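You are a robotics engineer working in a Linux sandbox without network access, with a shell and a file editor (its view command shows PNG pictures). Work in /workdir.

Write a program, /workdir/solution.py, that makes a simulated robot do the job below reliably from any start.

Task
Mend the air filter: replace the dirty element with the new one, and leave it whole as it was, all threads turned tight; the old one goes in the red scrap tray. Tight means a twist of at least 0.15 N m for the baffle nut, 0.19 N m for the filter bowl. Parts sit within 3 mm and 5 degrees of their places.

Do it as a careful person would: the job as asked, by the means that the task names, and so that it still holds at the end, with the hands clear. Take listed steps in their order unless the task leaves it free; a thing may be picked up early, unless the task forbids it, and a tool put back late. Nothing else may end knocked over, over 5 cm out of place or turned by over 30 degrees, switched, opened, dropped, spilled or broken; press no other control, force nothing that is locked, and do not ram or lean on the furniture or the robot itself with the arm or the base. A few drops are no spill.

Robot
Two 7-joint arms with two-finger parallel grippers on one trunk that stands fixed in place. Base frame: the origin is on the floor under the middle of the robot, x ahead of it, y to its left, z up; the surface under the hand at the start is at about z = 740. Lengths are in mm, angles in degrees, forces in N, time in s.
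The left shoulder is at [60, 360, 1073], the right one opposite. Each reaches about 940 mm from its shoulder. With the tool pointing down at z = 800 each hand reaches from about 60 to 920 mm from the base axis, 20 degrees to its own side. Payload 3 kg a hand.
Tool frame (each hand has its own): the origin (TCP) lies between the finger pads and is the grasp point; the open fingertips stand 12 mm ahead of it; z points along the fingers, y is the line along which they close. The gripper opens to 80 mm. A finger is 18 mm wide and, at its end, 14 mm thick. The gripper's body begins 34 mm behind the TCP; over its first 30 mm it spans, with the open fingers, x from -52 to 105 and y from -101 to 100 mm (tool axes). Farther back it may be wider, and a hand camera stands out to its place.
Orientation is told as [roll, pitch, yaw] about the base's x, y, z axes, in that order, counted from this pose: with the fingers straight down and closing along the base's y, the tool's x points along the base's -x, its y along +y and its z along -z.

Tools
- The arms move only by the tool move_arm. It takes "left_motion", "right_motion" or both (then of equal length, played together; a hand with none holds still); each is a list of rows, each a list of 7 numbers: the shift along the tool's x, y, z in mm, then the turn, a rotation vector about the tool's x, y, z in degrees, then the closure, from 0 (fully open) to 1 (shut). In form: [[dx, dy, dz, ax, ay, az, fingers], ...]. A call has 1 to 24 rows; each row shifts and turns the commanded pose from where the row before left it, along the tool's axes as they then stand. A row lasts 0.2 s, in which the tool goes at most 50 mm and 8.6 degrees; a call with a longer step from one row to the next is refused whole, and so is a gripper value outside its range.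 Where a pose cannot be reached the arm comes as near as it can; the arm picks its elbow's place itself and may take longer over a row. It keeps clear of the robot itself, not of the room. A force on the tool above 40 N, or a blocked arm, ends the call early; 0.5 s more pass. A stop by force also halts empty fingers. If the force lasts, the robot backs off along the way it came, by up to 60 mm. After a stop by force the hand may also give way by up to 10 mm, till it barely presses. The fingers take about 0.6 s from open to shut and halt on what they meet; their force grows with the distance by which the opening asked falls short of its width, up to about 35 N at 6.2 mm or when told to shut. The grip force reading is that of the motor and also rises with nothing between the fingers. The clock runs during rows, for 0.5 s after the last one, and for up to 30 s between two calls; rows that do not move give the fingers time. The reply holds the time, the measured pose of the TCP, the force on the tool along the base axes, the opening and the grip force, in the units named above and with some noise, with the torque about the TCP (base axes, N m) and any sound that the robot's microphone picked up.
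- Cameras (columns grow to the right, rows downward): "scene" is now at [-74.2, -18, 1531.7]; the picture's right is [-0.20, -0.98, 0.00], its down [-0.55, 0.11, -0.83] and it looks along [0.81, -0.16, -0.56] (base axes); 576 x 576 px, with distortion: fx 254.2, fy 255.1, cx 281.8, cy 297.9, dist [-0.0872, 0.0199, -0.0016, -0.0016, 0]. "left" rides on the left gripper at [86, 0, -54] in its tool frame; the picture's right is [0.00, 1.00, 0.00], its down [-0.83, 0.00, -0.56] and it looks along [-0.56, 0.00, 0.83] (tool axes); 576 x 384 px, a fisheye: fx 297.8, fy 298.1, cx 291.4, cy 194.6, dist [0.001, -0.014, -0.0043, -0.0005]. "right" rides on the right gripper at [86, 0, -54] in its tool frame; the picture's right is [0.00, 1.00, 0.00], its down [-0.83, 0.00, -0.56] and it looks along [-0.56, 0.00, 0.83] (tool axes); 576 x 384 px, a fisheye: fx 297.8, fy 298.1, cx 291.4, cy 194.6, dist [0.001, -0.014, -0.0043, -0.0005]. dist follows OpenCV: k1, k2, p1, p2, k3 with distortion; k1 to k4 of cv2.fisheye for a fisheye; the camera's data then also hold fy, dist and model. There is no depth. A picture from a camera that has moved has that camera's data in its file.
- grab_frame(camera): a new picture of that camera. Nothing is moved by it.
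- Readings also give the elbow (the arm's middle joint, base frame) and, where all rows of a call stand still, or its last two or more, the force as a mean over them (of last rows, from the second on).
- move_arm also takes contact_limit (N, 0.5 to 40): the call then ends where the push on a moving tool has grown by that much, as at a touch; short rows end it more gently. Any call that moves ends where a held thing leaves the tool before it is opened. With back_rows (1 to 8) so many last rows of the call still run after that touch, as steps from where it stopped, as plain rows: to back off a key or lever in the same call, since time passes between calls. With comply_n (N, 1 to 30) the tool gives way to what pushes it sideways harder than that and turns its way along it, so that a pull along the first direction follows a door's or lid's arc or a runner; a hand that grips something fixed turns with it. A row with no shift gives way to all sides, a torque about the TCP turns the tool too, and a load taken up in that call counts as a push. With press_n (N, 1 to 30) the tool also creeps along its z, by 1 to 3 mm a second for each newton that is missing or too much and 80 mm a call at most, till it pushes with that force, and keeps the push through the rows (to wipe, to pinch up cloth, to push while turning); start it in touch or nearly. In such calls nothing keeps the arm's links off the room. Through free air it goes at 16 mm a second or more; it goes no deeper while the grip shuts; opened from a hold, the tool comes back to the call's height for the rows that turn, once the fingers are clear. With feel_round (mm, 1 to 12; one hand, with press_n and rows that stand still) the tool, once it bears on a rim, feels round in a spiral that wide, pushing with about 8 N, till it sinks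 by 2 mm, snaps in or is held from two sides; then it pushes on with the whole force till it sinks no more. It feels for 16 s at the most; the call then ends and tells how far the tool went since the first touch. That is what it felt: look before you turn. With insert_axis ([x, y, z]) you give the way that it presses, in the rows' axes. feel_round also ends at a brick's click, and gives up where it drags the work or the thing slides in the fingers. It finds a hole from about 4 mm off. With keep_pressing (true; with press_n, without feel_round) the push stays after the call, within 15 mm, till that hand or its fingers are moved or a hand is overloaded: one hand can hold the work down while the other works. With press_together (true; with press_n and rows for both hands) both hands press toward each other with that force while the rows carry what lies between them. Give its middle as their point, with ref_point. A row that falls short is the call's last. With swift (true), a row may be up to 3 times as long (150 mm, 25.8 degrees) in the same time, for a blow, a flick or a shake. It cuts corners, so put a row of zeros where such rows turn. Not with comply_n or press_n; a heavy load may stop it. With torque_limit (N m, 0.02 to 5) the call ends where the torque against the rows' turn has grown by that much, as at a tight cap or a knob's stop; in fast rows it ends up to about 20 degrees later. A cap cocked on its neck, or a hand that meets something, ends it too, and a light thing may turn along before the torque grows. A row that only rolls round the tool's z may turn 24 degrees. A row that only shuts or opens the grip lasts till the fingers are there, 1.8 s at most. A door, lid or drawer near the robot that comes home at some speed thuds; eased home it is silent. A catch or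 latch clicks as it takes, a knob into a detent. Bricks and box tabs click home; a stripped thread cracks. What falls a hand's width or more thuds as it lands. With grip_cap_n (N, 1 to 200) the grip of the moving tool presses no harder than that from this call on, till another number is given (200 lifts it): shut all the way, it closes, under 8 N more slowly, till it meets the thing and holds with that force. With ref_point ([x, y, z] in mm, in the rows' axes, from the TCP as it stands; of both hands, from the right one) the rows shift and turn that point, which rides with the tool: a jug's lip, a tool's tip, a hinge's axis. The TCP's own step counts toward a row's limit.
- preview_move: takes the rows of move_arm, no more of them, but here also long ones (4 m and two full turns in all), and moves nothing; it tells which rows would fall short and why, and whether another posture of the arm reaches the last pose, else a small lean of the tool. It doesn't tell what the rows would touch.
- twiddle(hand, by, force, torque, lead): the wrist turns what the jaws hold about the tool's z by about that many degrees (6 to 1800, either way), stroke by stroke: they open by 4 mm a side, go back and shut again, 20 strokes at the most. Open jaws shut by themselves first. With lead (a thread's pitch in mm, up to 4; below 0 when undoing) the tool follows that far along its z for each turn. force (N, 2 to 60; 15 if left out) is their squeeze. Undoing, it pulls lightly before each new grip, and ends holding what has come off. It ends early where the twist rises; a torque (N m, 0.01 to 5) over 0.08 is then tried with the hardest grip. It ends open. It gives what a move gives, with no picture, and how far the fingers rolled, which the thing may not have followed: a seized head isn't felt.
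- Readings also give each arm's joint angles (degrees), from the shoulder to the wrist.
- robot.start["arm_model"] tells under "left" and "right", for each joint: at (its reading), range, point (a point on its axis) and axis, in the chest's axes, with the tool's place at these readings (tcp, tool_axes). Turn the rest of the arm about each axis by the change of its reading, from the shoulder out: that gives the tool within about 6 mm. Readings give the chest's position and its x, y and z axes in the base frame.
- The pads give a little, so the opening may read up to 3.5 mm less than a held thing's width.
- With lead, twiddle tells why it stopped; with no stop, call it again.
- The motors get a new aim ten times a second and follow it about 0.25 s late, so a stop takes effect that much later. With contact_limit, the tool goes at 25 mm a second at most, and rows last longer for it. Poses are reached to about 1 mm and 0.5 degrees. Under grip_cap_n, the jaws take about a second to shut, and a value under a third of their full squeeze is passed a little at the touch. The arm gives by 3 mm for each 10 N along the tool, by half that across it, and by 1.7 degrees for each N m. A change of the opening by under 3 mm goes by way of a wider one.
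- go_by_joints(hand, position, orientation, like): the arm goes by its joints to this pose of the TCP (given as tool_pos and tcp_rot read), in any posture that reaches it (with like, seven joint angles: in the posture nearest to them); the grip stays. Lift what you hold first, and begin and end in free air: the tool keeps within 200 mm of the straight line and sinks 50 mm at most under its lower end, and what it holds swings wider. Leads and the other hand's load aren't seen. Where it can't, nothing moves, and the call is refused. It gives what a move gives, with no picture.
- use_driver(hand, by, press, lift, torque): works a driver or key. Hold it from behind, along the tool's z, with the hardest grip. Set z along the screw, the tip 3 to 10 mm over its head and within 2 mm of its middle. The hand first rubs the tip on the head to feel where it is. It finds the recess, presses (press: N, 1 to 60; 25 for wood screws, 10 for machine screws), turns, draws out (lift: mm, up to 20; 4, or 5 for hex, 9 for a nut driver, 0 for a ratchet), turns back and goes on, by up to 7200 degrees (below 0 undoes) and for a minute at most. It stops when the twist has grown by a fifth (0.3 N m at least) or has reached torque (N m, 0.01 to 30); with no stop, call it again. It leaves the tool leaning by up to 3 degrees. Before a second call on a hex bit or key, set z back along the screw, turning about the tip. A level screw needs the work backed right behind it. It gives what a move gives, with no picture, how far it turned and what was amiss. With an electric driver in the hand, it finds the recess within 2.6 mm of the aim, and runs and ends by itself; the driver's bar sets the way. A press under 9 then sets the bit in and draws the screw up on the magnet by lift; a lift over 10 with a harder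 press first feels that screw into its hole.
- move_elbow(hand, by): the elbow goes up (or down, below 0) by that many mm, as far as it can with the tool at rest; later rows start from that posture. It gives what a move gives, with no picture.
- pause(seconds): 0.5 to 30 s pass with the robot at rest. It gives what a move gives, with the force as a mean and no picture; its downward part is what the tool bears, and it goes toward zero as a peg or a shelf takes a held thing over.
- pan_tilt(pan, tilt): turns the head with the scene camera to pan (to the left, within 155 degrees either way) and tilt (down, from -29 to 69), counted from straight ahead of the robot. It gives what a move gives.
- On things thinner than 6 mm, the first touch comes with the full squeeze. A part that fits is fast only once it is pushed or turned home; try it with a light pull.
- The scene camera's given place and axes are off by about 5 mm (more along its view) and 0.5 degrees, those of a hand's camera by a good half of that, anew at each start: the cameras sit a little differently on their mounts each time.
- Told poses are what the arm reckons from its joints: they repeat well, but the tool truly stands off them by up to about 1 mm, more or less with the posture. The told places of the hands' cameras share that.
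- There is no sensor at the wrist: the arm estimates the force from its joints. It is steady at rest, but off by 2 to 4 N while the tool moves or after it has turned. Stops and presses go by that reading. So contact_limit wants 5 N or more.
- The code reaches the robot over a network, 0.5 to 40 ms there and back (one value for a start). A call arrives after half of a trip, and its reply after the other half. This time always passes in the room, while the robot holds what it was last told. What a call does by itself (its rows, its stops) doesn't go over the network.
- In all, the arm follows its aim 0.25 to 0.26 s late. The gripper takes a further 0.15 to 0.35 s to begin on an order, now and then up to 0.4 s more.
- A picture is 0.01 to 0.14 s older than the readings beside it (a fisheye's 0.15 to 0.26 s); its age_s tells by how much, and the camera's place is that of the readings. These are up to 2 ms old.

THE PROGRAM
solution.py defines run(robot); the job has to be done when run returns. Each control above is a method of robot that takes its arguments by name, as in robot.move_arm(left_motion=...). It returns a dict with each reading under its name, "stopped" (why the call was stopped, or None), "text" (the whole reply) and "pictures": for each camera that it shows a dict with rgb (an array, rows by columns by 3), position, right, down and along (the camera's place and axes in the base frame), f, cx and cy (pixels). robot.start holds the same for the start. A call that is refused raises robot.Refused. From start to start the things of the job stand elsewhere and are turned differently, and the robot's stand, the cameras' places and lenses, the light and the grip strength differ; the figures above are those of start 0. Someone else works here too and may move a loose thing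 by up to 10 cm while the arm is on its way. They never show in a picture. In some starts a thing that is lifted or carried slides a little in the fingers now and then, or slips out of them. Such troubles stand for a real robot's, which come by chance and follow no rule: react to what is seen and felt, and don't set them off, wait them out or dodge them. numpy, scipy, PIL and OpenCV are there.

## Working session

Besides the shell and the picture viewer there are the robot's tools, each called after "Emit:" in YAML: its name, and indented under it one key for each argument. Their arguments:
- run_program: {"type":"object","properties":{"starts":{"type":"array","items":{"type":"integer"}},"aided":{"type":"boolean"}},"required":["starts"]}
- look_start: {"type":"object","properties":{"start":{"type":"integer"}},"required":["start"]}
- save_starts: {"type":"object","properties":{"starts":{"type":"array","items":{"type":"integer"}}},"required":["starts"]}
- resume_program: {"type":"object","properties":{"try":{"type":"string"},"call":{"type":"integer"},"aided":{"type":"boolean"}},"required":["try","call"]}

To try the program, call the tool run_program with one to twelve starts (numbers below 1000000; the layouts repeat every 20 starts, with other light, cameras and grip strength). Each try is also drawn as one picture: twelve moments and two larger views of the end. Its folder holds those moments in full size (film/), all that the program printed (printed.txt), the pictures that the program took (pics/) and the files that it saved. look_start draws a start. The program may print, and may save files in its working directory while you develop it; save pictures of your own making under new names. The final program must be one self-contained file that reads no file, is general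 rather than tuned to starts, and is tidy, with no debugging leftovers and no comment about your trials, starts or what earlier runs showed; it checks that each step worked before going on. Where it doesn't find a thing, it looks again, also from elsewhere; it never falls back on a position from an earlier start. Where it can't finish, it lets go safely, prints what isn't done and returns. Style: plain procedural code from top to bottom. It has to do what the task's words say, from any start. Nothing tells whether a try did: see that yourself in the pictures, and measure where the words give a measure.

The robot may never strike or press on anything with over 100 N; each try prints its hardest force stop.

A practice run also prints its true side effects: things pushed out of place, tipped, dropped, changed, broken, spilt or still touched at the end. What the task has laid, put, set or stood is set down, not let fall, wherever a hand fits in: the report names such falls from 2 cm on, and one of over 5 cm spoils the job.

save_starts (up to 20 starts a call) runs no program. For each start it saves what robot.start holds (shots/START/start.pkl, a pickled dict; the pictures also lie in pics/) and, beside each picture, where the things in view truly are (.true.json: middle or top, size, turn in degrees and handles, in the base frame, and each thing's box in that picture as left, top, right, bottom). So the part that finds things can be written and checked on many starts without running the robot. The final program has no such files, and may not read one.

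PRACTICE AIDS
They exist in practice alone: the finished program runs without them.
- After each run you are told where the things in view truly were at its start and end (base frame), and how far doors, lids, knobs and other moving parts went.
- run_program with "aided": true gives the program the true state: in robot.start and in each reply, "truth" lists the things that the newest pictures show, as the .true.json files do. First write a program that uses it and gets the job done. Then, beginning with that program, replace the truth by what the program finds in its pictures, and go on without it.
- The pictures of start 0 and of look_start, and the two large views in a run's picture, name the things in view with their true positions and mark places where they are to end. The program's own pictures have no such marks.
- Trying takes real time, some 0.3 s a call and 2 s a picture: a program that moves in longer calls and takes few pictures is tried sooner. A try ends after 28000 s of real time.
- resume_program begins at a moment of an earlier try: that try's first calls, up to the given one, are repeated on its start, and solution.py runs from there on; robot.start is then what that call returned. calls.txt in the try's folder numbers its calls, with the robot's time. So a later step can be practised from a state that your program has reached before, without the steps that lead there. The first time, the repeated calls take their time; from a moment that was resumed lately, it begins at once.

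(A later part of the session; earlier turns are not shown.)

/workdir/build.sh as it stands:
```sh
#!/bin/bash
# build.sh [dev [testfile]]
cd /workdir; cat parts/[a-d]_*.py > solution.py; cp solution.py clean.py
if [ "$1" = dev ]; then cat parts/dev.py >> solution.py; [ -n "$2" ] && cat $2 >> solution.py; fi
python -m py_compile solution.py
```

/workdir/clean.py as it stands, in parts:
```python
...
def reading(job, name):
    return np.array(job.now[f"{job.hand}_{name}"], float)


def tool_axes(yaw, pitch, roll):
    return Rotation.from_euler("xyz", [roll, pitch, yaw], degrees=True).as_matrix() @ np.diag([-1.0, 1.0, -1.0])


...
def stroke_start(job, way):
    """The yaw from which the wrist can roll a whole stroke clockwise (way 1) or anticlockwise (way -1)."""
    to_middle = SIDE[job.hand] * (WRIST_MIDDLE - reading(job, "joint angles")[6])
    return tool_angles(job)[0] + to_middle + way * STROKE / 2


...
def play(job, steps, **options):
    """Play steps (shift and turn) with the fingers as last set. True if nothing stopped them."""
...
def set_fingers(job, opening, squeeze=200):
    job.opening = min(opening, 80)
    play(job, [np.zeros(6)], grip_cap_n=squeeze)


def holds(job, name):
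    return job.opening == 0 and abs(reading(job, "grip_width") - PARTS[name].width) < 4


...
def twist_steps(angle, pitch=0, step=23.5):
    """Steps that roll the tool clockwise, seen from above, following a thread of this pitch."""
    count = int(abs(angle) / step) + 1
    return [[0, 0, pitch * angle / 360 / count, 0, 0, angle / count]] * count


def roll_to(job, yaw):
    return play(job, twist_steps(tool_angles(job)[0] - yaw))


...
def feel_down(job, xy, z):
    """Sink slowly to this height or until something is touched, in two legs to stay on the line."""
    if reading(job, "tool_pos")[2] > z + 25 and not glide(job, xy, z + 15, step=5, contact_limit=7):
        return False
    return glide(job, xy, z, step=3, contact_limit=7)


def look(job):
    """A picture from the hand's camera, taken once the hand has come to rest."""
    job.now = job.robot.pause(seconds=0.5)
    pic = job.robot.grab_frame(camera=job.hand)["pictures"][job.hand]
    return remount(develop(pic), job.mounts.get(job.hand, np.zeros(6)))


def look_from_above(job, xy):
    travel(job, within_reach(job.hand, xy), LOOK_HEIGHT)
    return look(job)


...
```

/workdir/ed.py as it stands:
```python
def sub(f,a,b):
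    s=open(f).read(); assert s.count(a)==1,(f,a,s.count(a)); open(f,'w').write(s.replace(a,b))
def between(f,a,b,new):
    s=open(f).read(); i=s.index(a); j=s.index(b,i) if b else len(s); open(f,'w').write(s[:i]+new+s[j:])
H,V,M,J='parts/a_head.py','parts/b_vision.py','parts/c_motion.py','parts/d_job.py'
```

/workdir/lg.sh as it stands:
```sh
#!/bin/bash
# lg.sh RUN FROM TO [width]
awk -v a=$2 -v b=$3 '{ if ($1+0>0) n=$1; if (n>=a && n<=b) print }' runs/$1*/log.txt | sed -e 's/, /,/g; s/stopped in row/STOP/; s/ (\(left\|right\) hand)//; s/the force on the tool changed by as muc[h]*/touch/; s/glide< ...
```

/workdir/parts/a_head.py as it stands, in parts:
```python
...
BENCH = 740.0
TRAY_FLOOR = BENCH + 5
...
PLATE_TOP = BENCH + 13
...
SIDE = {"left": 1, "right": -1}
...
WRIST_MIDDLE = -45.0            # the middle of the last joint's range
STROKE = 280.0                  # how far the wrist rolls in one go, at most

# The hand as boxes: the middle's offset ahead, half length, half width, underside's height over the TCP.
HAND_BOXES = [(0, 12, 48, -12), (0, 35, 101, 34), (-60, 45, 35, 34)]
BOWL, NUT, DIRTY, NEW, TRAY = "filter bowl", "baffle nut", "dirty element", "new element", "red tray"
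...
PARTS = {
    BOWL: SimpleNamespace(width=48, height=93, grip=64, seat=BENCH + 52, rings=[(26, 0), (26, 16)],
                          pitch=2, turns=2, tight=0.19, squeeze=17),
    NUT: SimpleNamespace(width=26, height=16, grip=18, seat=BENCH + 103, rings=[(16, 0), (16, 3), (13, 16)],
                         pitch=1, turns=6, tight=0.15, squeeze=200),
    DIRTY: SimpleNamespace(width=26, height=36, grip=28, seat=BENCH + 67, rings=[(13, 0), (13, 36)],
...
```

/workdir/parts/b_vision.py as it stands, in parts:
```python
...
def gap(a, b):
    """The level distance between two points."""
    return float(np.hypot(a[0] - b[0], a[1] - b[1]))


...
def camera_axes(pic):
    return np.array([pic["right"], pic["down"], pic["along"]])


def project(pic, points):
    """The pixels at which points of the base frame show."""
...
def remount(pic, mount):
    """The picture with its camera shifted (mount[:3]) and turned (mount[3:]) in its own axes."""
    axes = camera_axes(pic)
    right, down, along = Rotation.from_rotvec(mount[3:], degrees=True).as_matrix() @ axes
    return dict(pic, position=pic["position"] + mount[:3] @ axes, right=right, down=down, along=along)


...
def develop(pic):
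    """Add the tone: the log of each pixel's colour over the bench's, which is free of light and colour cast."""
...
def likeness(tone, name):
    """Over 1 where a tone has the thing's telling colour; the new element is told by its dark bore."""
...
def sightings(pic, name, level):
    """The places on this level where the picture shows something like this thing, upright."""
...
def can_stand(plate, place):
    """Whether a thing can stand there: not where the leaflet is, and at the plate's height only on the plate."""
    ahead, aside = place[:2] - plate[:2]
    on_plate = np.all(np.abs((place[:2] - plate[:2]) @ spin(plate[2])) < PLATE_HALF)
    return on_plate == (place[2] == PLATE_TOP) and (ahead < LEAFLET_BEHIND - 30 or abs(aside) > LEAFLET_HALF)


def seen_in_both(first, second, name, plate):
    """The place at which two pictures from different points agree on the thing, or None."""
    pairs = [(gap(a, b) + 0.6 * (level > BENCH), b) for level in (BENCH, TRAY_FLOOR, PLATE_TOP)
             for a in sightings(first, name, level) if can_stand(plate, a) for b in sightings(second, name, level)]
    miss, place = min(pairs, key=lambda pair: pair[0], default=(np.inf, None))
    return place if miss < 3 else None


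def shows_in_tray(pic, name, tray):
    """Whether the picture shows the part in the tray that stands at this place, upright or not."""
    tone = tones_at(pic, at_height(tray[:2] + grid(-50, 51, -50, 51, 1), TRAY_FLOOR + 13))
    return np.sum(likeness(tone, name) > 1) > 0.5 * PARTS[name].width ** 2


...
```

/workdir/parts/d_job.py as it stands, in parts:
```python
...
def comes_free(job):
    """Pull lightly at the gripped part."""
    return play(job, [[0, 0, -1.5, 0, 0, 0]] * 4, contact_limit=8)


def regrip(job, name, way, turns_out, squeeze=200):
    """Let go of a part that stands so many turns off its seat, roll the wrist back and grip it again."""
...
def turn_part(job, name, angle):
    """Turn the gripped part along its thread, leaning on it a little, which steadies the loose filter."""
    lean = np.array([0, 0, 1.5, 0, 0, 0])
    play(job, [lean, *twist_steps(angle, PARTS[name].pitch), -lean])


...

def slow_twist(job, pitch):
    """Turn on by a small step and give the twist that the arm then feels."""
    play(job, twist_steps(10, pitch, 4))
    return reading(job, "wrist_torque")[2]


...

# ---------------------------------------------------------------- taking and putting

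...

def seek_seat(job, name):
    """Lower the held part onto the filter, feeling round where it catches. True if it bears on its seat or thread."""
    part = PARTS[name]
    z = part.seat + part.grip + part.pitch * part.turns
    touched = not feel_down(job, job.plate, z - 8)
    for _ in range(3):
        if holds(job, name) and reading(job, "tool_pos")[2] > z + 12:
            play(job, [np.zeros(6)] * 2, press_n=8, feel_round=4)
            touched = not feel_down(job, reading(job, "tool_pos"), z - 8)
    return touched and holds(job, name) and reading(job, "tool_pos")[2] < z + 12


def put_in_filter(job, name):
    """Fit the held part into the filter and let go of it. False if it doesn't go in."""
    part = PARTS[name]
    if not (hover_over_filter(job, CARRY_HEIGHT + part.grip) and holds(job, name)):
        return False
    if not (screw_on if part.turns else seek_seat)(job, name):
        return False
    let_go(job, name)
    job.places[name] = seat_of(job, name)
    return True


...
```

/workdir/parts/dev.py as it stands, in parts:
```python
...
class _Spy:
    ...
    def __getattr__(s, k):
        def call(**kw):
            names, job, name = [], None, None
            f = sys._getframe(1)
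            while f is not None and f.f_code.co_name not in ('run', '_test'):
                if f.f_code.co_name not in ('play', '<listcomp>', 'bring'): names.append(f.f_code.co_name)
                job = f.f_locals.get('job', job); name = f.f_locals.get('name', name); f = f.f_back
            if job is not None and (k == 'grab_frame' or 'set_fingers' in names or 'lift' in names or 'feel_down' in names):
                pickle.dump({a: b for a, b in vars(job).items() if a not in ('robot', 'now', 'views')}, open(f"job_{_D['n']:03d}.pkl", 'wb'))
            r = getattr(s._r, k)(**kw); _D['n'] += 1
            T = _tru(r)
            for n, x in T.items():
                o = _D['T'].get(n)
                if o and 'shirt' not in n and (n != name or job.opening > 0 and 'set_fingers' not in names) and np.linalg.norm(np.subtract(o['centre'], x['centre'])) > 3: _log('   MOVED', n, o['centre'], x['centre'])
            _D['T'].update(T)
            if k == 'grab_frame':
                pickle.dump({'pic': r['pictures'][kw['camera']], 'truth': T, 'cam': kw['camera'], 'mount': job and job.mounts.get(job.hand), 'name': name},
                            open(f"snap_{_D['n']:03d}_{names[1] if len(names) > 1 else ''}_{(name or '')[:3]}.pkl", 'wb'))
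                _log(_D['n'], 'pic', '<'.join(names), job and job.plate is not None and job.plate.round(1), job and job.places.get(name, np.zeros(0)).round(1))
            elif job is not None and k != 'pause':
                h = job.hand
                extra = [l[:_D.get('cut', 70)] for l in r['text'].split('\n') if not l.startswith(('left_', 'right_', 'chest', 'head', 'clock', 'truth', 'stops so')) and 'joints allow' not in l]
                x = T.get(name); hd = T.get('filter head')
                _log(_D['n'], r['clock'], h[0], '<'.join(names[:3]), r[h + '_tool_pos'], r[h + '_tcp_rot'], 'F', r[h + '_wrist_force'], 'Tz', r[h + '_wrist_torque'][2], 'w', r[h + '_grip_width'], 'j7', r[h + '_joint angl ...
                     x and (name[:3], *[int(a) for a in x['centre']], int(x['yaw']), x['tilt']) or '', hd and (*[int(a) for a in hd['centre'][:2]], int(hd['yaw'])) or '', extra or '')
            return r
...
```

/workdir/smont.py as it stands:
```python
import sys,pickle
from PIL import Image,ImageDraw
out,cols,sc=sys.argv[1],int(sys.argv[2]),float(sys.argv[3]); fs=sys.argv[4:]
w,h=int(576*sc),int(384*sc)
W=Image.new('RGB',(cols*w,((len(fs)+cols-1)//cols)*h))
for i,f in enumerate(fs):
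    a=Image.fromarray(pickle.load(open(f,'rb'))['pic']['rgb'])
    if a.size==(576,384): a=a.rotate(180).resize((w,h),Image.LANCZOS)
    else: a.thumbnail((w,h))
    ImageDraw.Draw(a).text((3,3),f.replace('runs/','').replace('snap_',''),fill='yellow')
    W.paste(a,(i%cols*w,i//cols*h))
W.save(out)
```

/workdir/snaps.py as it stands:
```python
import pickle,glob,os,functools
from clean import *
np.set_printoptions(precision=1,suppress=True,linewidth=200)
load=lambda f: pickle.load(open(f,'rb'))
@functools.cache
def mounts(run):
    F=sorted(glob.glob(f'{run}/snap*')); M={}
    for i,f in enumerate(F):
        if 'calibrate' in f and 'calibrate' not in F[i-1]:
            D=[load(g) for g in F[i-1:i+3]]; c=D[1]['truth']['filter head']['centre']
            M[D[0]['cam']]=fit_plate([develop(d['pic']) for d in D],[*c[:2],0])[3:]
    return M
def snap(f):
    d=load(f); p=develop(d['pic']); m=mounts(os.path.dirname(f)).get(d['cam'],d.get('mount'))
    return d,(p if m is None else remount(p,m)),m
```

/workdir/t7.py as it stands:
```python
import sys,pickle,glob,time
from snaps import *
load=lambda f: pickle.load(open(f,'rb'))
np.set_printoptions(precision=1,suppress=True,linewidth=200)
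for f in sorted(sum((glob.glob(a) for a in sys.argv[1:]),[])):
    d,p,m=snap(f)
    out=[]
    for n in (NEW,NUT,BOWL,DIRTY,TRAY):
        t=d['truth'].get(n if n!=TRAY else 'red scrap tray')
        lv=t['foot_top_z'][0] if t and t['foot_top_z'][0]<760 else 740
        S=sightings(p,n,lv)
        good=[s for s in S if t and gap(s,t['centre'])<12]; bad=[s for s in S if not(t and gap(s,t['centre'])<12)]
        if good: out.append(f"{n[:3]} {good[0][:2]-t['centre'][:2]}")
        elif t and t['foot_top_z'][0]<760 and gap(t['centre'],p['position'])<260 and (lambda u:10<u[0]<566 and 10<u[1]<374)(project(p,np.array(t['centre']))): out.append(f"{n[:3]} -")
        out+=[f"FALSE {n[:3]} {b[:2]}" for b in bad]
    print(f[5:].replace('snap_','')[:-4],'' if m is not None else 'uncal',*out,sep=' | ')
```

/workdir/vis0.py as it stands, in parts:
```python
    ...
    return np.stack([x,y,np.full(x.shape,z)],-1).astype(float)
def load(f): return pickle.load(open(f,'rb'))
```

```bash
cd /workdir && cat > t13.py <<'E'
from snaps import *
np.set_printoptions(precision=5)
for f in sorted(glob.glob('runs/016*/snap_0[0-3]*')):
    d=load(f); p=d['pic']; print(f[-30:],d['cam'],p['position'],p['right'],p['along'],p['f'],p['cx'],p['cy'],p['dist'])
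print(d['truth']['filter head'], d['truth']['filter bowl'])
E
python t13.py | cut -c1-600; python t7.py 'runs/016*/snap_[01]*' | cut -c12-150
```

```text
ap_004_look_from_above_new.pkl left [ 506.2  159.1 1084.1] [ 0.0008  1.     -0.0005] [ 0.5626 -0.0009 -0.8267] 297.8 291.4 194.6 [ 0.001  -0.014  -0.0043 -0.0005]
ap_007_look_from_above_new.pkl left [ 506.4  248.3 1084.2] [ 0.0008  1.     -0.0003] [ 0.5621 -0.0006 -0.827 ] 297.8 291.4 194.6 [ 0.001  -0.014  -0.0043 -0.0005]
ap_011_look_from_above_red.pkl right [ 517.  -332.2 1085.4] [ 0.0002  1.     -0.0016] [ 0.5599 -0.0015 -0.8285] 297.8 291.4 194.6 [ 0.001  -0.014  -0.0043 -0.0005]
ap_014_look_from_above_red.pkl right [ 516.4 -240.6 1084. ] [-0.0005  1.     -0.0019] [ 0.5601 -0.0013 -0.8285] 297.8 291.4 194.6 [ 0.001  -0.014  -0.0043 -0.0005]
ap_017_look_from_above_fil.pkl right [ 563.9  -46.7 1083.6] [-0.0005  1.     -0.0038] [ 0.5673 -0.0028 -0.8235] 297.8 291.4 194.6 [ 0.001  -0.014  -0.0043 -0.0005]
t20/snap_020_calibrate_fil.pkl right [565.5 -46.2 984.9] [-0.0002  1.     -0.0015] [ 0.5617 -0.0012 -0.8274] 297.8 291.4 194.6 [ 0.001  -0.014  -0.0043 -0.0005]
t20/snap_024_calibrate_fil.pkl right [ 650.3 -133.1  984.7] [-1.      0.0058  0.0005] [ 0.0029  0.5637 -0.8259] 297.8 291.4 194.6 [ 0.001  -0.014  -0.0043 -0.0005]
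t20/snap_028_calibrate_fil.pkl right [737.4 -47.5 984.7] [-0.0066 -1.     -0.0052] [-0.5594  0.008  -0.8288] 297.8 291.4 194.6 [ 0.001  -0.014  -0.0043 -0.0005]
_032_hover_over_filter_fil.pkl right [565.  -43.  970.1] [-0.0096  1.     -0.0049] [ 0.5584  0.0014 -0.8296] 297.8 291.4 194.6 [ 0.001  -0.014  -0.0043 -0.0005]
{'name': 'filter head', 'centre': [653.0, -40.0, 795.0], 'size': [140.0, 110.0, 111.0], 'yaw': -90.0, 'tilt': 0, 'foot_top_z': [740.0, 851.0]} {'name': 'filter bowl', 'centre': [653.0, -40.0, 839.0], 'size': [52.0, 52.0, 93.0], 'yaw': -90.0, 'tilt': 0, 'foot_top_z': [792.0, 885.0]}
/004_look_from_above_new | uncal | new [-1.5 -1.9] | FALSE new [916.5 136.9] | FALSE new [619.2 238.9]
/007_look_from_above_new | uncal | new [-1.6 -3.4] | FALSE new [916.3 115.6]
/011_look_from_above_red |  | red [-2.3 -2.3]
/014_look_from_above_red |  | new [-2.5 -1. ] | FALSE new [619.6 205.4] | red [-1.9 -2.3]
/017_look_from_above_fil |  | new [-2.2 -1.3] | FALSE new [897.3 183.8] | FALSE new [623.7 220.4] | red [-2.3 -2.2]
/020_calibrate_fil |  | new [-2.5 -1.4] | FALSE new [621.6 210.8] | red [-2.1 -2.9]
/024_calibrate_fil |  | new [-1.7 -1. ] | FALSE new [632.2 201.7] | FALSE fil [ 874.3 -124.9]
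/028_calibrate_fil |  | new [-1.  -1.9] | FALSE new [644.  209.3] | red [-2.2 -4.1]
/032_hover_over_filter_fil |  | new [-2.3 -1.2] | FALSE new [621.3 209.4] | red -
/059_hover_over_filter_baf |  | new [-2.3 -1.5] | FALSE new [620.9 209.2] | red -
/062_hover_over_filter_baf |  | new [-2.4 -1.6] | FALSE new [621.4 208.2] | red -
/108_hover_over_filter_dir |  | new [-2.4 -1.3] | FALSE new [621.3 208.6] | red -
/116_put_in_tray_dir |  | fil - | red [-2.1 -1.5]
/124_put_in_tray_dir |  | fil - | dir [-2.  -1.8] | red [-2.3 -1.3]
/127_grip_on_bench_new |  | new [-2.3 -1.5] | FALSE new [616.4 231.2] | fil [-1.8 -1.7]
/130_grip_on_bench_new |  | new [-2.3 -1.3] | FALSE new [608.2 222.8] | FALSE baf [898.  -14.1]
/138_hover_over_filter_new |  | FALSE new [620.8 206. ] | dir [-2.2 -3. ] | red -
/148_grip_on_bench_baf |  | FALSE new [600.9 221. ] | baf [-1.7 -2. ] | fil [-2.  -2.1] | dir [-1.  -5.1] | red [-1.2 -4. ]
/151_grip_on_bench_baf |  | baf [-2.  -1.8] | fil [-1.4 -2.5]
/159_hover_over_filter_baf |  | dir [-2.1 -3.3] | red -
```

```bash
cd /workdir && cat > t14.py <<'E'
from snaps import *
import sys
np.set_printoptions(precision=2)
for f in sys.argv[1:]:
    d,p,m=snap(f)
    raw=develop(d['pic'])
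    T=np.array([[0,1,0],[-.83,0,-.56],[-.56,0,.83]]).T@camera_axes(raw); tcp=raw['position']-86*T[0]+54*T[2]
    t=d['truth'][DIRTY]
    mk=(likeness(p['tone'],DIRTY)>1)[100:130,200:380]; cols=np.nonzero(mk.mean(0)>.5)[0]+200
    print(f[5:],'mount',m,'tcp',tcp,'true',t['centre'],'cols',cols.min(),cols.max(),cols.mean(),'proj tcp cal',project(p,tcp-[0,0,20]),'raw',project(raw,tcp-[0,0,20]),'true cal',project(p,np.array(t['centre'])-[0,0,10]))
E
python t14.py runs/016*/snap_116* runs/015*/snap_113* runs/014*/snap_112*;  ./lg.sh 016 109 119
```

```text
109 168.7 r gif [653.1,-47.4,865.7] [-0.1,0.0,0.4] F [-0.7,0.6,0.1] Tz 0.01 w 56.2 j7 34.0 ('dir',654,-46,825,-94,0) (655,-45,-94) 
110 170.0 r feel_down<gif [653.7,-46.6,849.2] [-0.1,0.1,0.3] F [0.2,0.3,-1.1] Tz 0.16 w 56.2 j7 34.3 ('dir',654,-46,825,-94,0) (655,-45,-94) 
111 171.5 r feel_down<gif [654.0,-46.9,835.3] [0.4,0.0,0.3] F [-0.5,0.1,0.0] Tz -0.08 w 56.2 j7 34.1 ('dir',654,-46,825,-94,0) (655,-45,-94) 
112 172.8 r fing<gif [653.9,-46.4,835.2] [0.4,0.0,-0.1] F [0.5,2.2,0.4] Tz -0.05 w 25.3 j7 34.6 ('dir',655,-46,825,-93,0) (655,-45,-94) 
113 174.3 r lift [654.7,-46.9,903.0] [0.0,0.1,-0.1] F [0.7,0.2,-1.0] Tz -0.14 w 25.3 j7 33.6 ('dir',656,-47,893,-93,0) (655,-45,-94) 
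114 176.0 r travel<put_in_tray [624.1,-285.6,904.4] [0.0,-0.2,0.2] F [-1.4,0.1,0.4] Tz -0.26 w 25.3 j7 10.4 ('dir',625,-285,894,-92,0) (655,-45,-94) 
116 pic look<put_in_tray [653.6 -47.   -4.1] [652. -46. 807.]
117 177.8 r travel<set_down [623.9,-282.4,902.8] [-0.1,-0.2,0.1] F [-0.1,0.0,-0.1] Tz -0.11 w 25.3 j7 10.9 ('dir',625,-282,893,-92,0) (655,-45,-94) 
118 178.9 r set_down<put_in_tray [623.6,-282.5,819.2] [-0.1,0.1,0.2] F [-1.2,-0.2,0.8] Tz -0.16 w 25.3 j7 13.8 ('dir',625,-282,809,-92,0) (655,-45,-94) 
119 181.0 r feel_down<set_down [623.0,-282.5,781.4] [-0.1,0.1,0.2] F [0.3,0.3,0.4] Tz 0.13 w 25.3 j7 14.8 ('dir',624,-282,771,-92,0) (655,-45,-94) Traceback (most recent call last):
  File "/workdir/t14.py", line 10, in <module>
    print(f[5:],'mount',m,'tcp',tcp,'true',t['centre'],'cols',cols.min(),cols.max(),cols.mean(),'proj tcp cal',project(p,tcp-[0,0,20]),'raw',project(raw,tcp-[0,0,20]),'true cal',project(p,np.array(t['centre'])-[0,0,10]))
                                                              ~~~~~~~~^^
    return umr_minimum(a, axis, None, out, keepdims, initial, where)
ValueError: zero-size array to reduction operation minimum which has no identity
```

```bash
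cd /workdir && sed -i "s/mk=(likeness(p\['tone'\],DIRTY)>1)\[100:130,200:380\]/mk=(p['tone'][...,0]-p['tone'][...,2]>0.35)[115:130,200:380]/" t14.py && python t14.py runs/016*/snap_116* runs/015*/snap_113* runs/014*/snap_112*; python smont.py pics/m.png 3 0.9 runs/016*/snap_{116,138,159,230,222,151}*
```

```text
016_start20/snap_116_put_in_tray_dir.pkl mount [ 1.69 -2.17 -1.75  0.39 -0.01  0.01] tcp [ 623.58 -286.12  905.09] true [625.0, -285.0, 894.0] cols 204 368 286.0 proj tcp cal [287.04 276.12] raw [291.53 273.97] true cal [289.99 276.29]
015_start0/snap_113_put_in_tray_dir.pkl mount [-0.37 -1.04 -4.72  0.06 -0.03 -0.02] tcp [ 626.74 -281.91  902.82] true [627.0, -282.0, 892.0] cols 202 367 284.5 proj tcp cal [292.22 272.95] raw [291.38 273.89] true cal [291.98 271.82]
014_start9/snap_112_put_in_tray_dir.pkl mount [ 0.38 -0.28 -1.94  0.3   0.24  0.14] tcp [ 599.82 -329.74  903.09] true [601.0, -330.0, 892.0] cols 205 365 285.0 proj tcp cal [291.47 271.75] raw [291.42 273.9 ] true cal [290.82 271.59]
```

View /workdir/pics/m.png

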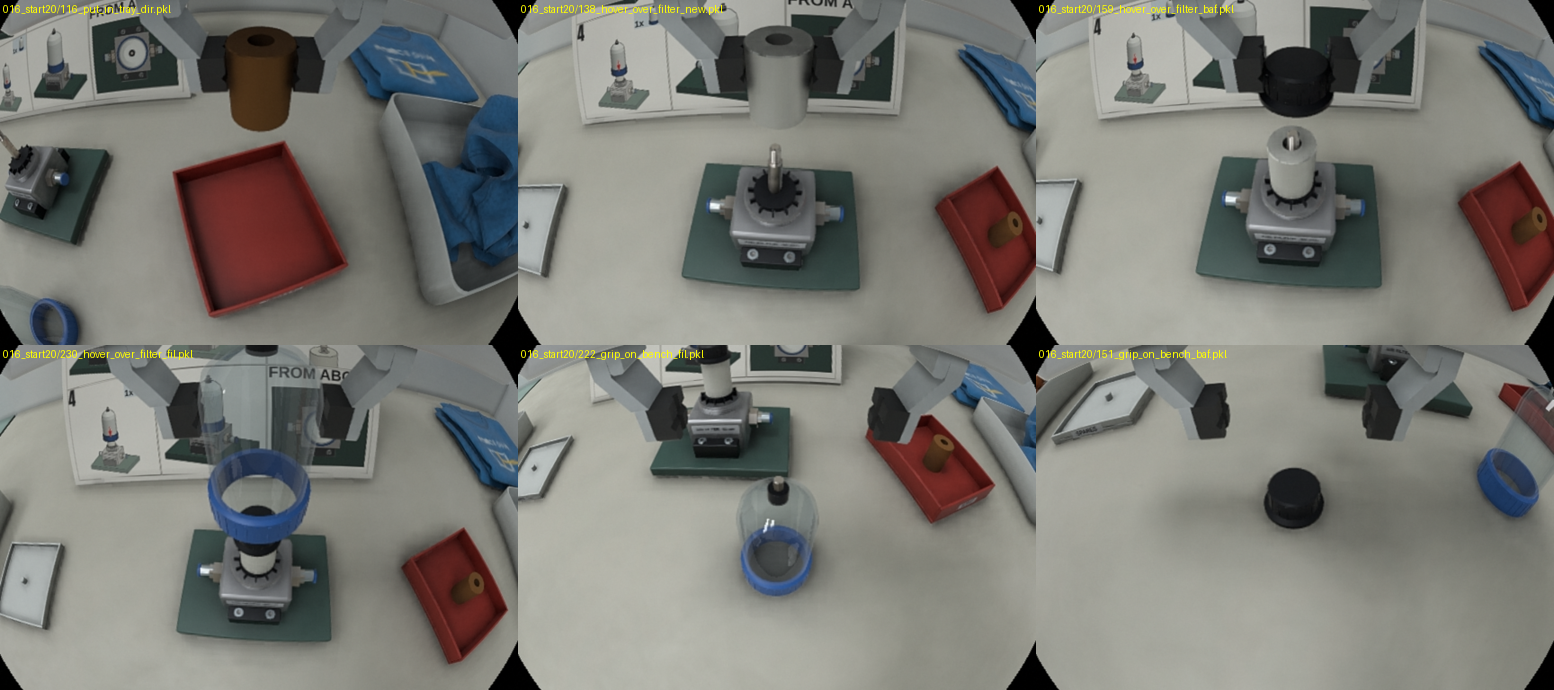

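```bash
cd /workdir && cat > t15.py <<'E'
from snaps import *
import re
np.set_printoptions(precision=1)
for i in range(0,8):
    s=load(f'shots/{i}/start.pkl')
    print(i,*[ (np.array(s['pictures'][h]['position'])-s[h+'_tool_pos'])@tool_axes(*s[h+'_tcp_rot'][::-1]) for h in SIDE])
for run in ('014','015','016'):
    L=open(glob.glob(f'runs/{run}*/log.txt')[0]).read().split('\n'); last=None
    out=[]
    for l in L:
        w=l.split()
        if len(w)>3 and w[1]=='pic' and int(w[0])<160:
            d=load(glob.glob(f'runs/{run}*/snap_{int(w[0]):03d}*')[0])
            pos,rot=[eval(x) for x in re.findall(r'\[[^\]]*\]',last)[:2]]
            out.append(f"{w[0]}{d['cam'][0]} {int(pos[2])} {int(rot[2])} {np.array(d['pic']['position'])-pos-tool_axes(*rot[::-1])@[86,0,-54]}")
        elif len(w)>3 and w[0]!='MOVED': last=l
    print(run,*out,sep=' | ')
E
python t15.py
```

```text
0 [ 86.4   0.5 -54.1] [ 86.9  -0.9 -54.6]
1 [ 85.8   0.4 -54. ] [ 87.5   0.4 -54.3]
2 [ 86.4   0.  -54.2] [ 86.2  -1.  -54.4]
3 [ 86.3  -0.2 -54. ] [ 85.3   0.5 -54.5]
4 [ 86.1  -0.4 -54.3] [ 85.8   1.  -54.6]
5 [ 85.9  -0.1 -54.2] [ 85.6   1.1 -54.5]
6 [ 86.4  -0.4 -54. ] [ 85.    0.4 -54.1]
7 [ 86.5   0.3 -53.9] [ 86.5  -1.5 -54.4]
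014 | 4l 1029 0 [-0.4 -0.2  0.1] | 7l 1030 0 [ 0.2 -0.1 -1. ] | 11r 1030 0 [-0.6  0.9  0.6] | 14r 1030 0 [-0.1  0.4  0.3] | 17r 1029 0 [-0.3  0.5  0.6] | 20r 930 0 [-0.5  1.   0.2] | 24r 930 89 [0.  0.7 0.5] | 28r 929 179 [0.1 1.3 1.3] | 32r 915 0 [-0.2  1.1  0.8] | 59r 914 0 [-0.4  0.9 -0.3] | 104r 914 0 [-0.2  0.7  0.7] | 112r 902 0 [-0.2  1.7  0.4] | 120r 914 0 [-0.4  1.2  0.6] | 124l 1030 0 [-0.3  0.2 -0.5] | 127l 930 0 [ 0.1 -0.3  0. ] | 131l 930 -90 [ 0.4 -0.1  0. ] | 135l 929 -179 [ 1.  -0.5  0.2] | 139l 916 -50 [ 0.4 -0.4  0.3] | 142l 821 -50 [-0.1 -0.1 -0.3] | 150l 904 0 [ 0.4 -0.   0.3]
015 | 4l 1030 0 [-0.8  1.1 -0.2] | 7l 1030 0 [ 0.1 -0.1 -0. ] | 11r 1030 0 [-1.7 -0.9 -0.2] | 14r 1029 0 [-0.9 -1.   0.6] | 17r 1030 0 [-1.2 -1.9  0.3] | 20r 930 0 [-1.2 -0.9  0.4] | 24r 930 89 [-1.  -0.7  0.3] | 28r 929 179 [-0.8 -0.9  0.4] | 32r 915 0 [-1.  -0.9  0.2] | 59r 914 0 [-1.6 -0.9  0.1] | 105r 915 0 [-1.5 -0.5  0.2] | 113r 901 0 [-1.1 -1.1  0.6] | 117r 1029 0 [-0.9 -0.9  0.5] | 120r 1029 0 [-1.1 -0.6  1.1] | 123r 903 0 [-0.9 -1.   0.6] | 127r 1029 0 [-1.6 -1.4  0.8] | 130r 1030 0 [-0.7 -1.4  0.3] | 133r 903 0 [-1.2 -0.8  0.5] | 137r 1030 0 [-1.2 -0.7  0.6] | 140r 1030 0 [-1.  -1.  -0.3] | 145r 1029 0 [-1.  -0.9  0.5] | 148r 1029 0 [-0.9 -1.6  1. ] | 151r 915 -50 [-1.1 -0.8  0.5] | 154r 825 -50 [-1.2 -1.3  0.3]
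016 | 4l 1029 0 [-0.5  0.2  0.2] | 7l 1030 0 [-0.2 -0.4  0.3] | 11r 1031 0 [-1.1 -1.1  0.2] | 14r 1029 0 [-1.  -1.6  0.5] | 17r 1029 0 [-1.9 -1.4  0.7] | 20r 930 0 [-1.2 -1.   0.4] | 24r 930 89 [-0.9 -1.4  0.5] | 28r 930 179 [-0.9 -0.9  0.4] | 32r 915 0 [-1.2 -1.1 -0.1] | 59r 916 0 [-1.7 -0.1 -0.4] | 62r 915 0 [-0.8 -1.   0.3] | 108r 915 0 [-1.5 -0.6 -0. ] | 116r 904 0 [-0.7 -0.3  0.6] | 124r 914 0 [-1.  -0.8  0.6] | 127r 914 0 [-1.2 -0.7  0. ] | 130r 825 0 [-1.2 -0.6  0.8] | 138r 903 0 [-0.7 -1.4  0.1] | 148r 914 0 [-0.7 -1.4  0.3] | 151r 801 0 [-0.2 -0.5  0.5] | 159r 892 0 [-1.4 -0.9  0.6]
```

```bash
cd /workdir && python - <<'E'
from ed import *
sub(H,'''STROKE = 280.0                  # how far the wrist rolls in one go, at most
''','''STROKE = 280.0                  # how far the wrist rolls in one go, at most
CAMERA_TO_TCP = np.array([0.0, 41.0, 93.0])     # in a hand camera's own axes
''')
sub(H,"tight=0.15, squeeze=200","tight=0.15, squeeze=30")
between(M,"def look(job)","def look_from_above",'''def look(job):
    """A picture from the hand's camera at rest, placed by the TCP's reading so that seeing and moving agree."""
    job.now = job.robot.pause(seconds=0.5)
    pic = job.robot.grab_frame(camera=job.hand)["pictures"][job.hand]
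    pic = dict(pic, position=reading(job, "tool_pos") - CAMERA_TO_TCP @ camera_axes(pic))
    return remount(develop(pic), job.mounts.get(job.hand, np.zeros(6)))


''')
sub('parts/dev.py',"'name': name},","'name': name, 'tcp': job and reading(job, 'tool_pos')},")
sub('snaps.py',"load=lambda f: pickle.load(open(f,'rb'))","""def load(f):
    d=pickle.load(open(f,'rb'))
    if isinstance(d,dict) and d.get('tcp') is not None and d['cam']!='scene': d['pic']=dict(d['pic'],position=d['tcp']-CAMERA_TO_TCP@camera_axes(d['pic']))
    return d""")
sub('t7.py',"load=lambda f: pickle.load(open(f,'rb'))\n","")
between(V,"def seen_in_both","def shows_in_tray",'''def seen_in_both(first, second, name, plate):
    """The place at which two pictures from different points agree on the thing, or None."""
    best, place = 3, None
    for level, doubt in ((BENCH, 0), (TRAY_FLOOR, 0.6), (PLATE_TOP, 0.6)):
        firsts = [at for at in sightings(first, name, level) if can_stand(plate, at)] if doubt < best else []
        for at in sightings(second, name, level) if firsts else []:
            miss = doubt + min(gap(at, other) for other in firsts)
            if miss < best:
                best, place = miss, at
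    return place


''')
between(J,"def slow_twist","# ---------------------------------------------------------------- taking",'''def mean_twist(job):
    """Turn on clockwise in small, slow steps and give the mean twist that the arm feels."""
    twists = []
    for _ in range(11):
        play(job, twist_steps(9, step=5))
        twists.append(reading(job, "wrist_torque")[2])
    return np.mean(twists[1:])


def tighten(job, name):
    """Turn the part on until it holds against the fingers, whose slipping limits the twist."""
    part = PARTS[name]
    for harder in (1, 1.1, 1.25, 1.4):
        regrip(job, name, 1, 0, part.squeeze * harder)
        twist = mean_twist(job) if holds(job, name) else -np.inf
        set_fingers(job, part.width + 14)
        twist -= mean_twist(job)
        if twist > part.tight + 0.04:
            print(f"The {name} is tight: it holds against {twist:.2f} N m.")
            return
    raise RuntimeError(f"the {name} doesn't get tight")


def start_thread(job, name):
    """Set the held part on its thread and turn it in a little. True if it then resists a light pull."""
    for _ in range(3):
        if not (roll_to(job, stroke_start(job, 1) - 60) and seek_seat(job, name)):
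            return False
        turn_part(job, name, 150)
        if not comes_free(job):
            return holds(job, name)
    return False


def screw_on(job, name):
    """Start the held part on its thread, run it down and tighten it. False if the thread doesn't take."""
    part = PARTS[name]
    if not start_thread(job, name):
        return False
    job.screwed.add(name)
    strokes = int(part.turns * 360 / STROKE) + 1
    angle = (part.turns * 360 - 40) / strokes
    for stroke in range(strokes):
        regrip(job, name, 1, part.turns - (150 + stroke * angle) / 360, part.squeeze)
        turn_part(job, name, angle)
    tighten(job, name)
    return True


''')
between(J,"def seek_seat","def put_in_filter",'''def seek_seat(job, name):
    """Lower the held part onto the filter, feeling round where it catches. True if it bears on its seat or thread."""
    part = PARTS[name]
    z = part.seat + part.grip + part.pitch * part.turns
    touched, last = not feel_down(job, job.plate, z - 8), np.inf
    while holds(job, name) and z + 1.5 < reading(job, "tool_pos")[2] < last - 1.5:
        last = reading(job, "tool_pos")[2]
        play(job, [np.zeros(6)] * 2, press_n=8, feel_round=4)
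        touched = not feel_down(job, reading(job, "tool_pos"), z - 8)
    return touched and holds(job, name) and reading(job, "tool_pos")[2] < z + 12


''')
E
./build.sh dev; grep -E "^(140|142) " runs/016*/log.txt | cut -c130-400
```

```text
, -47, 857, -90, 1) (655, -45, -94) ['the right tool went since the first touch: [-3.2, -1.2, -0.1]', 'stopped in row 2 (right hand): it sank and bears again, or is held fro']
, -45, 825, -90, 0) (655, -45, -94) ['the right tool went since the first touch: [0.8, 2.7, -31.9]', 'stopped in row 2 (right hand): it sank and bears again, or is held fro']
```

```bash
cd /workdir && python - <<'E'
from ed import *
between(J,"def seek_seat","def put_in_filter",'''def seek_seat(job, name):
    """Lower the held part onto the filter, feeling round where it catches. True if it bears on its seat or thread."""
    part = PARTS[name]
    z = part.seat + part.grip + part.pitch * part.turns
    touched = not feel_down(job, job.plate, z - 8)
    for slack in (1.5, 2.5, 12, 12):
        if holds(job, name) and reading(job, "tool_pos")[2] > z + slack:
            play(job, [np.zeros(6)] * 2, press_n=8, feel_round=4)
            touched = not feel_down(job, reading(job, "tool_pos"), z - 8)
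    return touched and holds(job, name) and reading(job, "tool_pos")[2] < z + slack


''')
E
./build.sh dev
```

```text
(no output)
```

Emit:
run_program:
  starts: [20,17]
  aided: true

```text
start 20: the program ran to its end; ended at 443 s after 299 calls; force stops 0; side effects: af head was pushed out of place; picture: runs/017_start20/film.png
truly, at the start (base frame, mm): new element middle [623.0, 138.0, 758.0], turned -90.0 degrees; baffle nut middle [653.0, -40.0, 851.0], turned -90.0 degrees; filter bowl middle [653.0, -40.0, 839.0], turned -90.0 degrees; dirty element middle [653.0, -40.0, 825.0], turned -90.0 degrees; red scrap tray top [626.0, -281.0, 745.0], turned -70.0 degrees; red scrap tray middle [626.0, -281.0, 752.0], turned -70.0 degrees; filter head middle [653.0, -40.0, 795.0], turned -90.0 degrees; white spares tray middle [632.0, 248.0, 747.0], turned -87.0 degrees; orange t-shirt middle [652.0, 491.0, 780.0], its own corners (two of the hem, then the upper outer ends) [[696.0, 432.0, 745.0], [648.0, 468.0, 745.0], [659.0, 590.0, 745.0], [735.0, 452.0, 745.0]], the middle of its top edge [645.0, 516.0, 801.0], 17% lying open; blue t-shirt middle [652.0, -569.0, 780.0], its own corners (two of the hem, then the upper outer ends) [[696.0, -628.0, 745.0], [648.0, -592.0, 745.0], [659.0, -470.0, 745.0], [735.0, -608.0, 745.0]], the middle of its top edge [645.0, -544.0, 801.0], 17% lying open
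truly, at the end (base frame, mm): new element middle [695.0, -3.0, 825.0], turned -102.0 degrees; baffle nut middle [695.0, -3.0, 855.0], turned -16.0 degrees; filter bowl middle [512.0, -101.0, 786.0], turned -54.0 degrees; dirty element middle [625.0, -282.0, 763.0], turned -89.0 degrees; red scrap tray top [626.0, -281.0, 745.0], turned -70.0 degrees; orange t-shirt middle [652.0, 491.0, 780.0], its own corners (two of the hem, then the upper outer ends) [[696.0, 432.0, 745.0], [648.0, 468.0, 745.0], [659.0, 590.0, 745.0], [735.0, 452.0, 745.0]], the middle of its top edge [645.0, 516.0, 801.0], 17% lying open; blue t-shirt middle [652.0, -569.0, 780.0], its own corners (two of the hem, then the upper outer ends) [[696.0, -628.0, 745.0], [648.0, -592.0, 745.0], [659.0, -470.0, 745.0], [735.0, -608.0, 745.0]], the middle of its top edge [645.0, -544.0, 801.0], 17% lying open; shirt basket middle [650.0, 495.0, 765.0], turned -90.0 degrees; shirt basket middle [650.0, -565.0, 765.0], turned -90.0 degrees; red scrap tray middle [626.0, -281.0, 752.0], turned -70.0 degrees; white spares tray middle [632.0, 248.0, 747.0], turned -87.0 degrees
The filter bowl isn't where it should be; looking for it.
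Stopped: the baffle nut doesn't get tight. Not done: screw the baffle nut tight; screw the filter bowl tight.

start 17: the program ran to its end; ended at 414 s after 272 calls; force stops 0; side effects: none; picture: runs/017_start17/film.png
truly, at the start (base frame, mm): new element middle [666.0, 257.0, 763.0], turned -89.0 degrees; baffle nut middle [653.0, 10.0, 851.0], turned -90.0 degrees; filter bowl middle [653.0, 10.0, 839.0], turned -90.0 degrees; dirty element middle [653.0, 10.0, 825.0], turned -90.0 degrees; red scrap tray top [655.0, -206.0, 745.0], turned -83.0 degrees; white spares tray middle [650.0, 222.0, 747.0], turned -76.0 degrees; red scrap tray middle [655.0, -206.0, 752.0], turned -83.0 degrees; filter head middle [653.0, 10.0, 795.0], turned -90.0 degrees; orange t-shirt middle [651.0, 541.0, 780.0], its own corners (two of the hem, then the upper outer ends) [[696.0, 482.0, 745.0], [648.0, 518.0, 745.0], [658.0, 640.0, 745.0], [735.0, 503.0, 745.0]], the middle of its top edge [645.0, 566.0, 801.0], 17% lying open
truly, at the end (base frame, mm): new element middle [673.0, -32.0, 825.0], turned -82.0 degrees; baffle nut middle [674.0, -32.0, 853.0], turned 13.0 degrees; filter bowl middle [512.0, -49.0, 786.0], turned 92.0 degrees; dirty element middle [654.0, -206.0, 763.0], turned -90.0 degrees; red scrap tray top [655.0, -206.0, 745.0], turned -83.0 degrees; blue t-shirt middle [652.0, -519.0, 780.0], its own corners (two of the hem, then the upper outer ends) [[697.0, -578.0, 745.0], [648.0, -542.0, 745.0], [659.0, -420.0, 745.0], [735.0, -557.0, 745.0]], the middle of its top edge [645.0, -494.0, 801.0], 17% lying open; orange t-shirt middle [651.0, 541.0, 780.0], its own corners (two of the hem, then the upper outer ends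) [[696.0, 482.0, 745.0], [648.0, 518.0, 745.0], [658.0, 640.0, 745.0], [735.0, 503.0, 745.0]], the middle of its top edge [645.0, 566.0, 801.0], 17% lying open; shirt basket middle [650.0, -515.0, 765.0], turned -90.0 degrees; shirt basket middle [650.0, 545.0, 765.0], turned -90.0 degrees; white spares tray middle [650.0, 222.0, 747.0], turned -76.0 degrees; red scrap tray middle [655.0, -206.0, 752.0], turned -83.0 degrees
Stopped: the baffle nut doesn't get tight. Not done: screw the baffle nut tight; screw the filter bowl tight.
```

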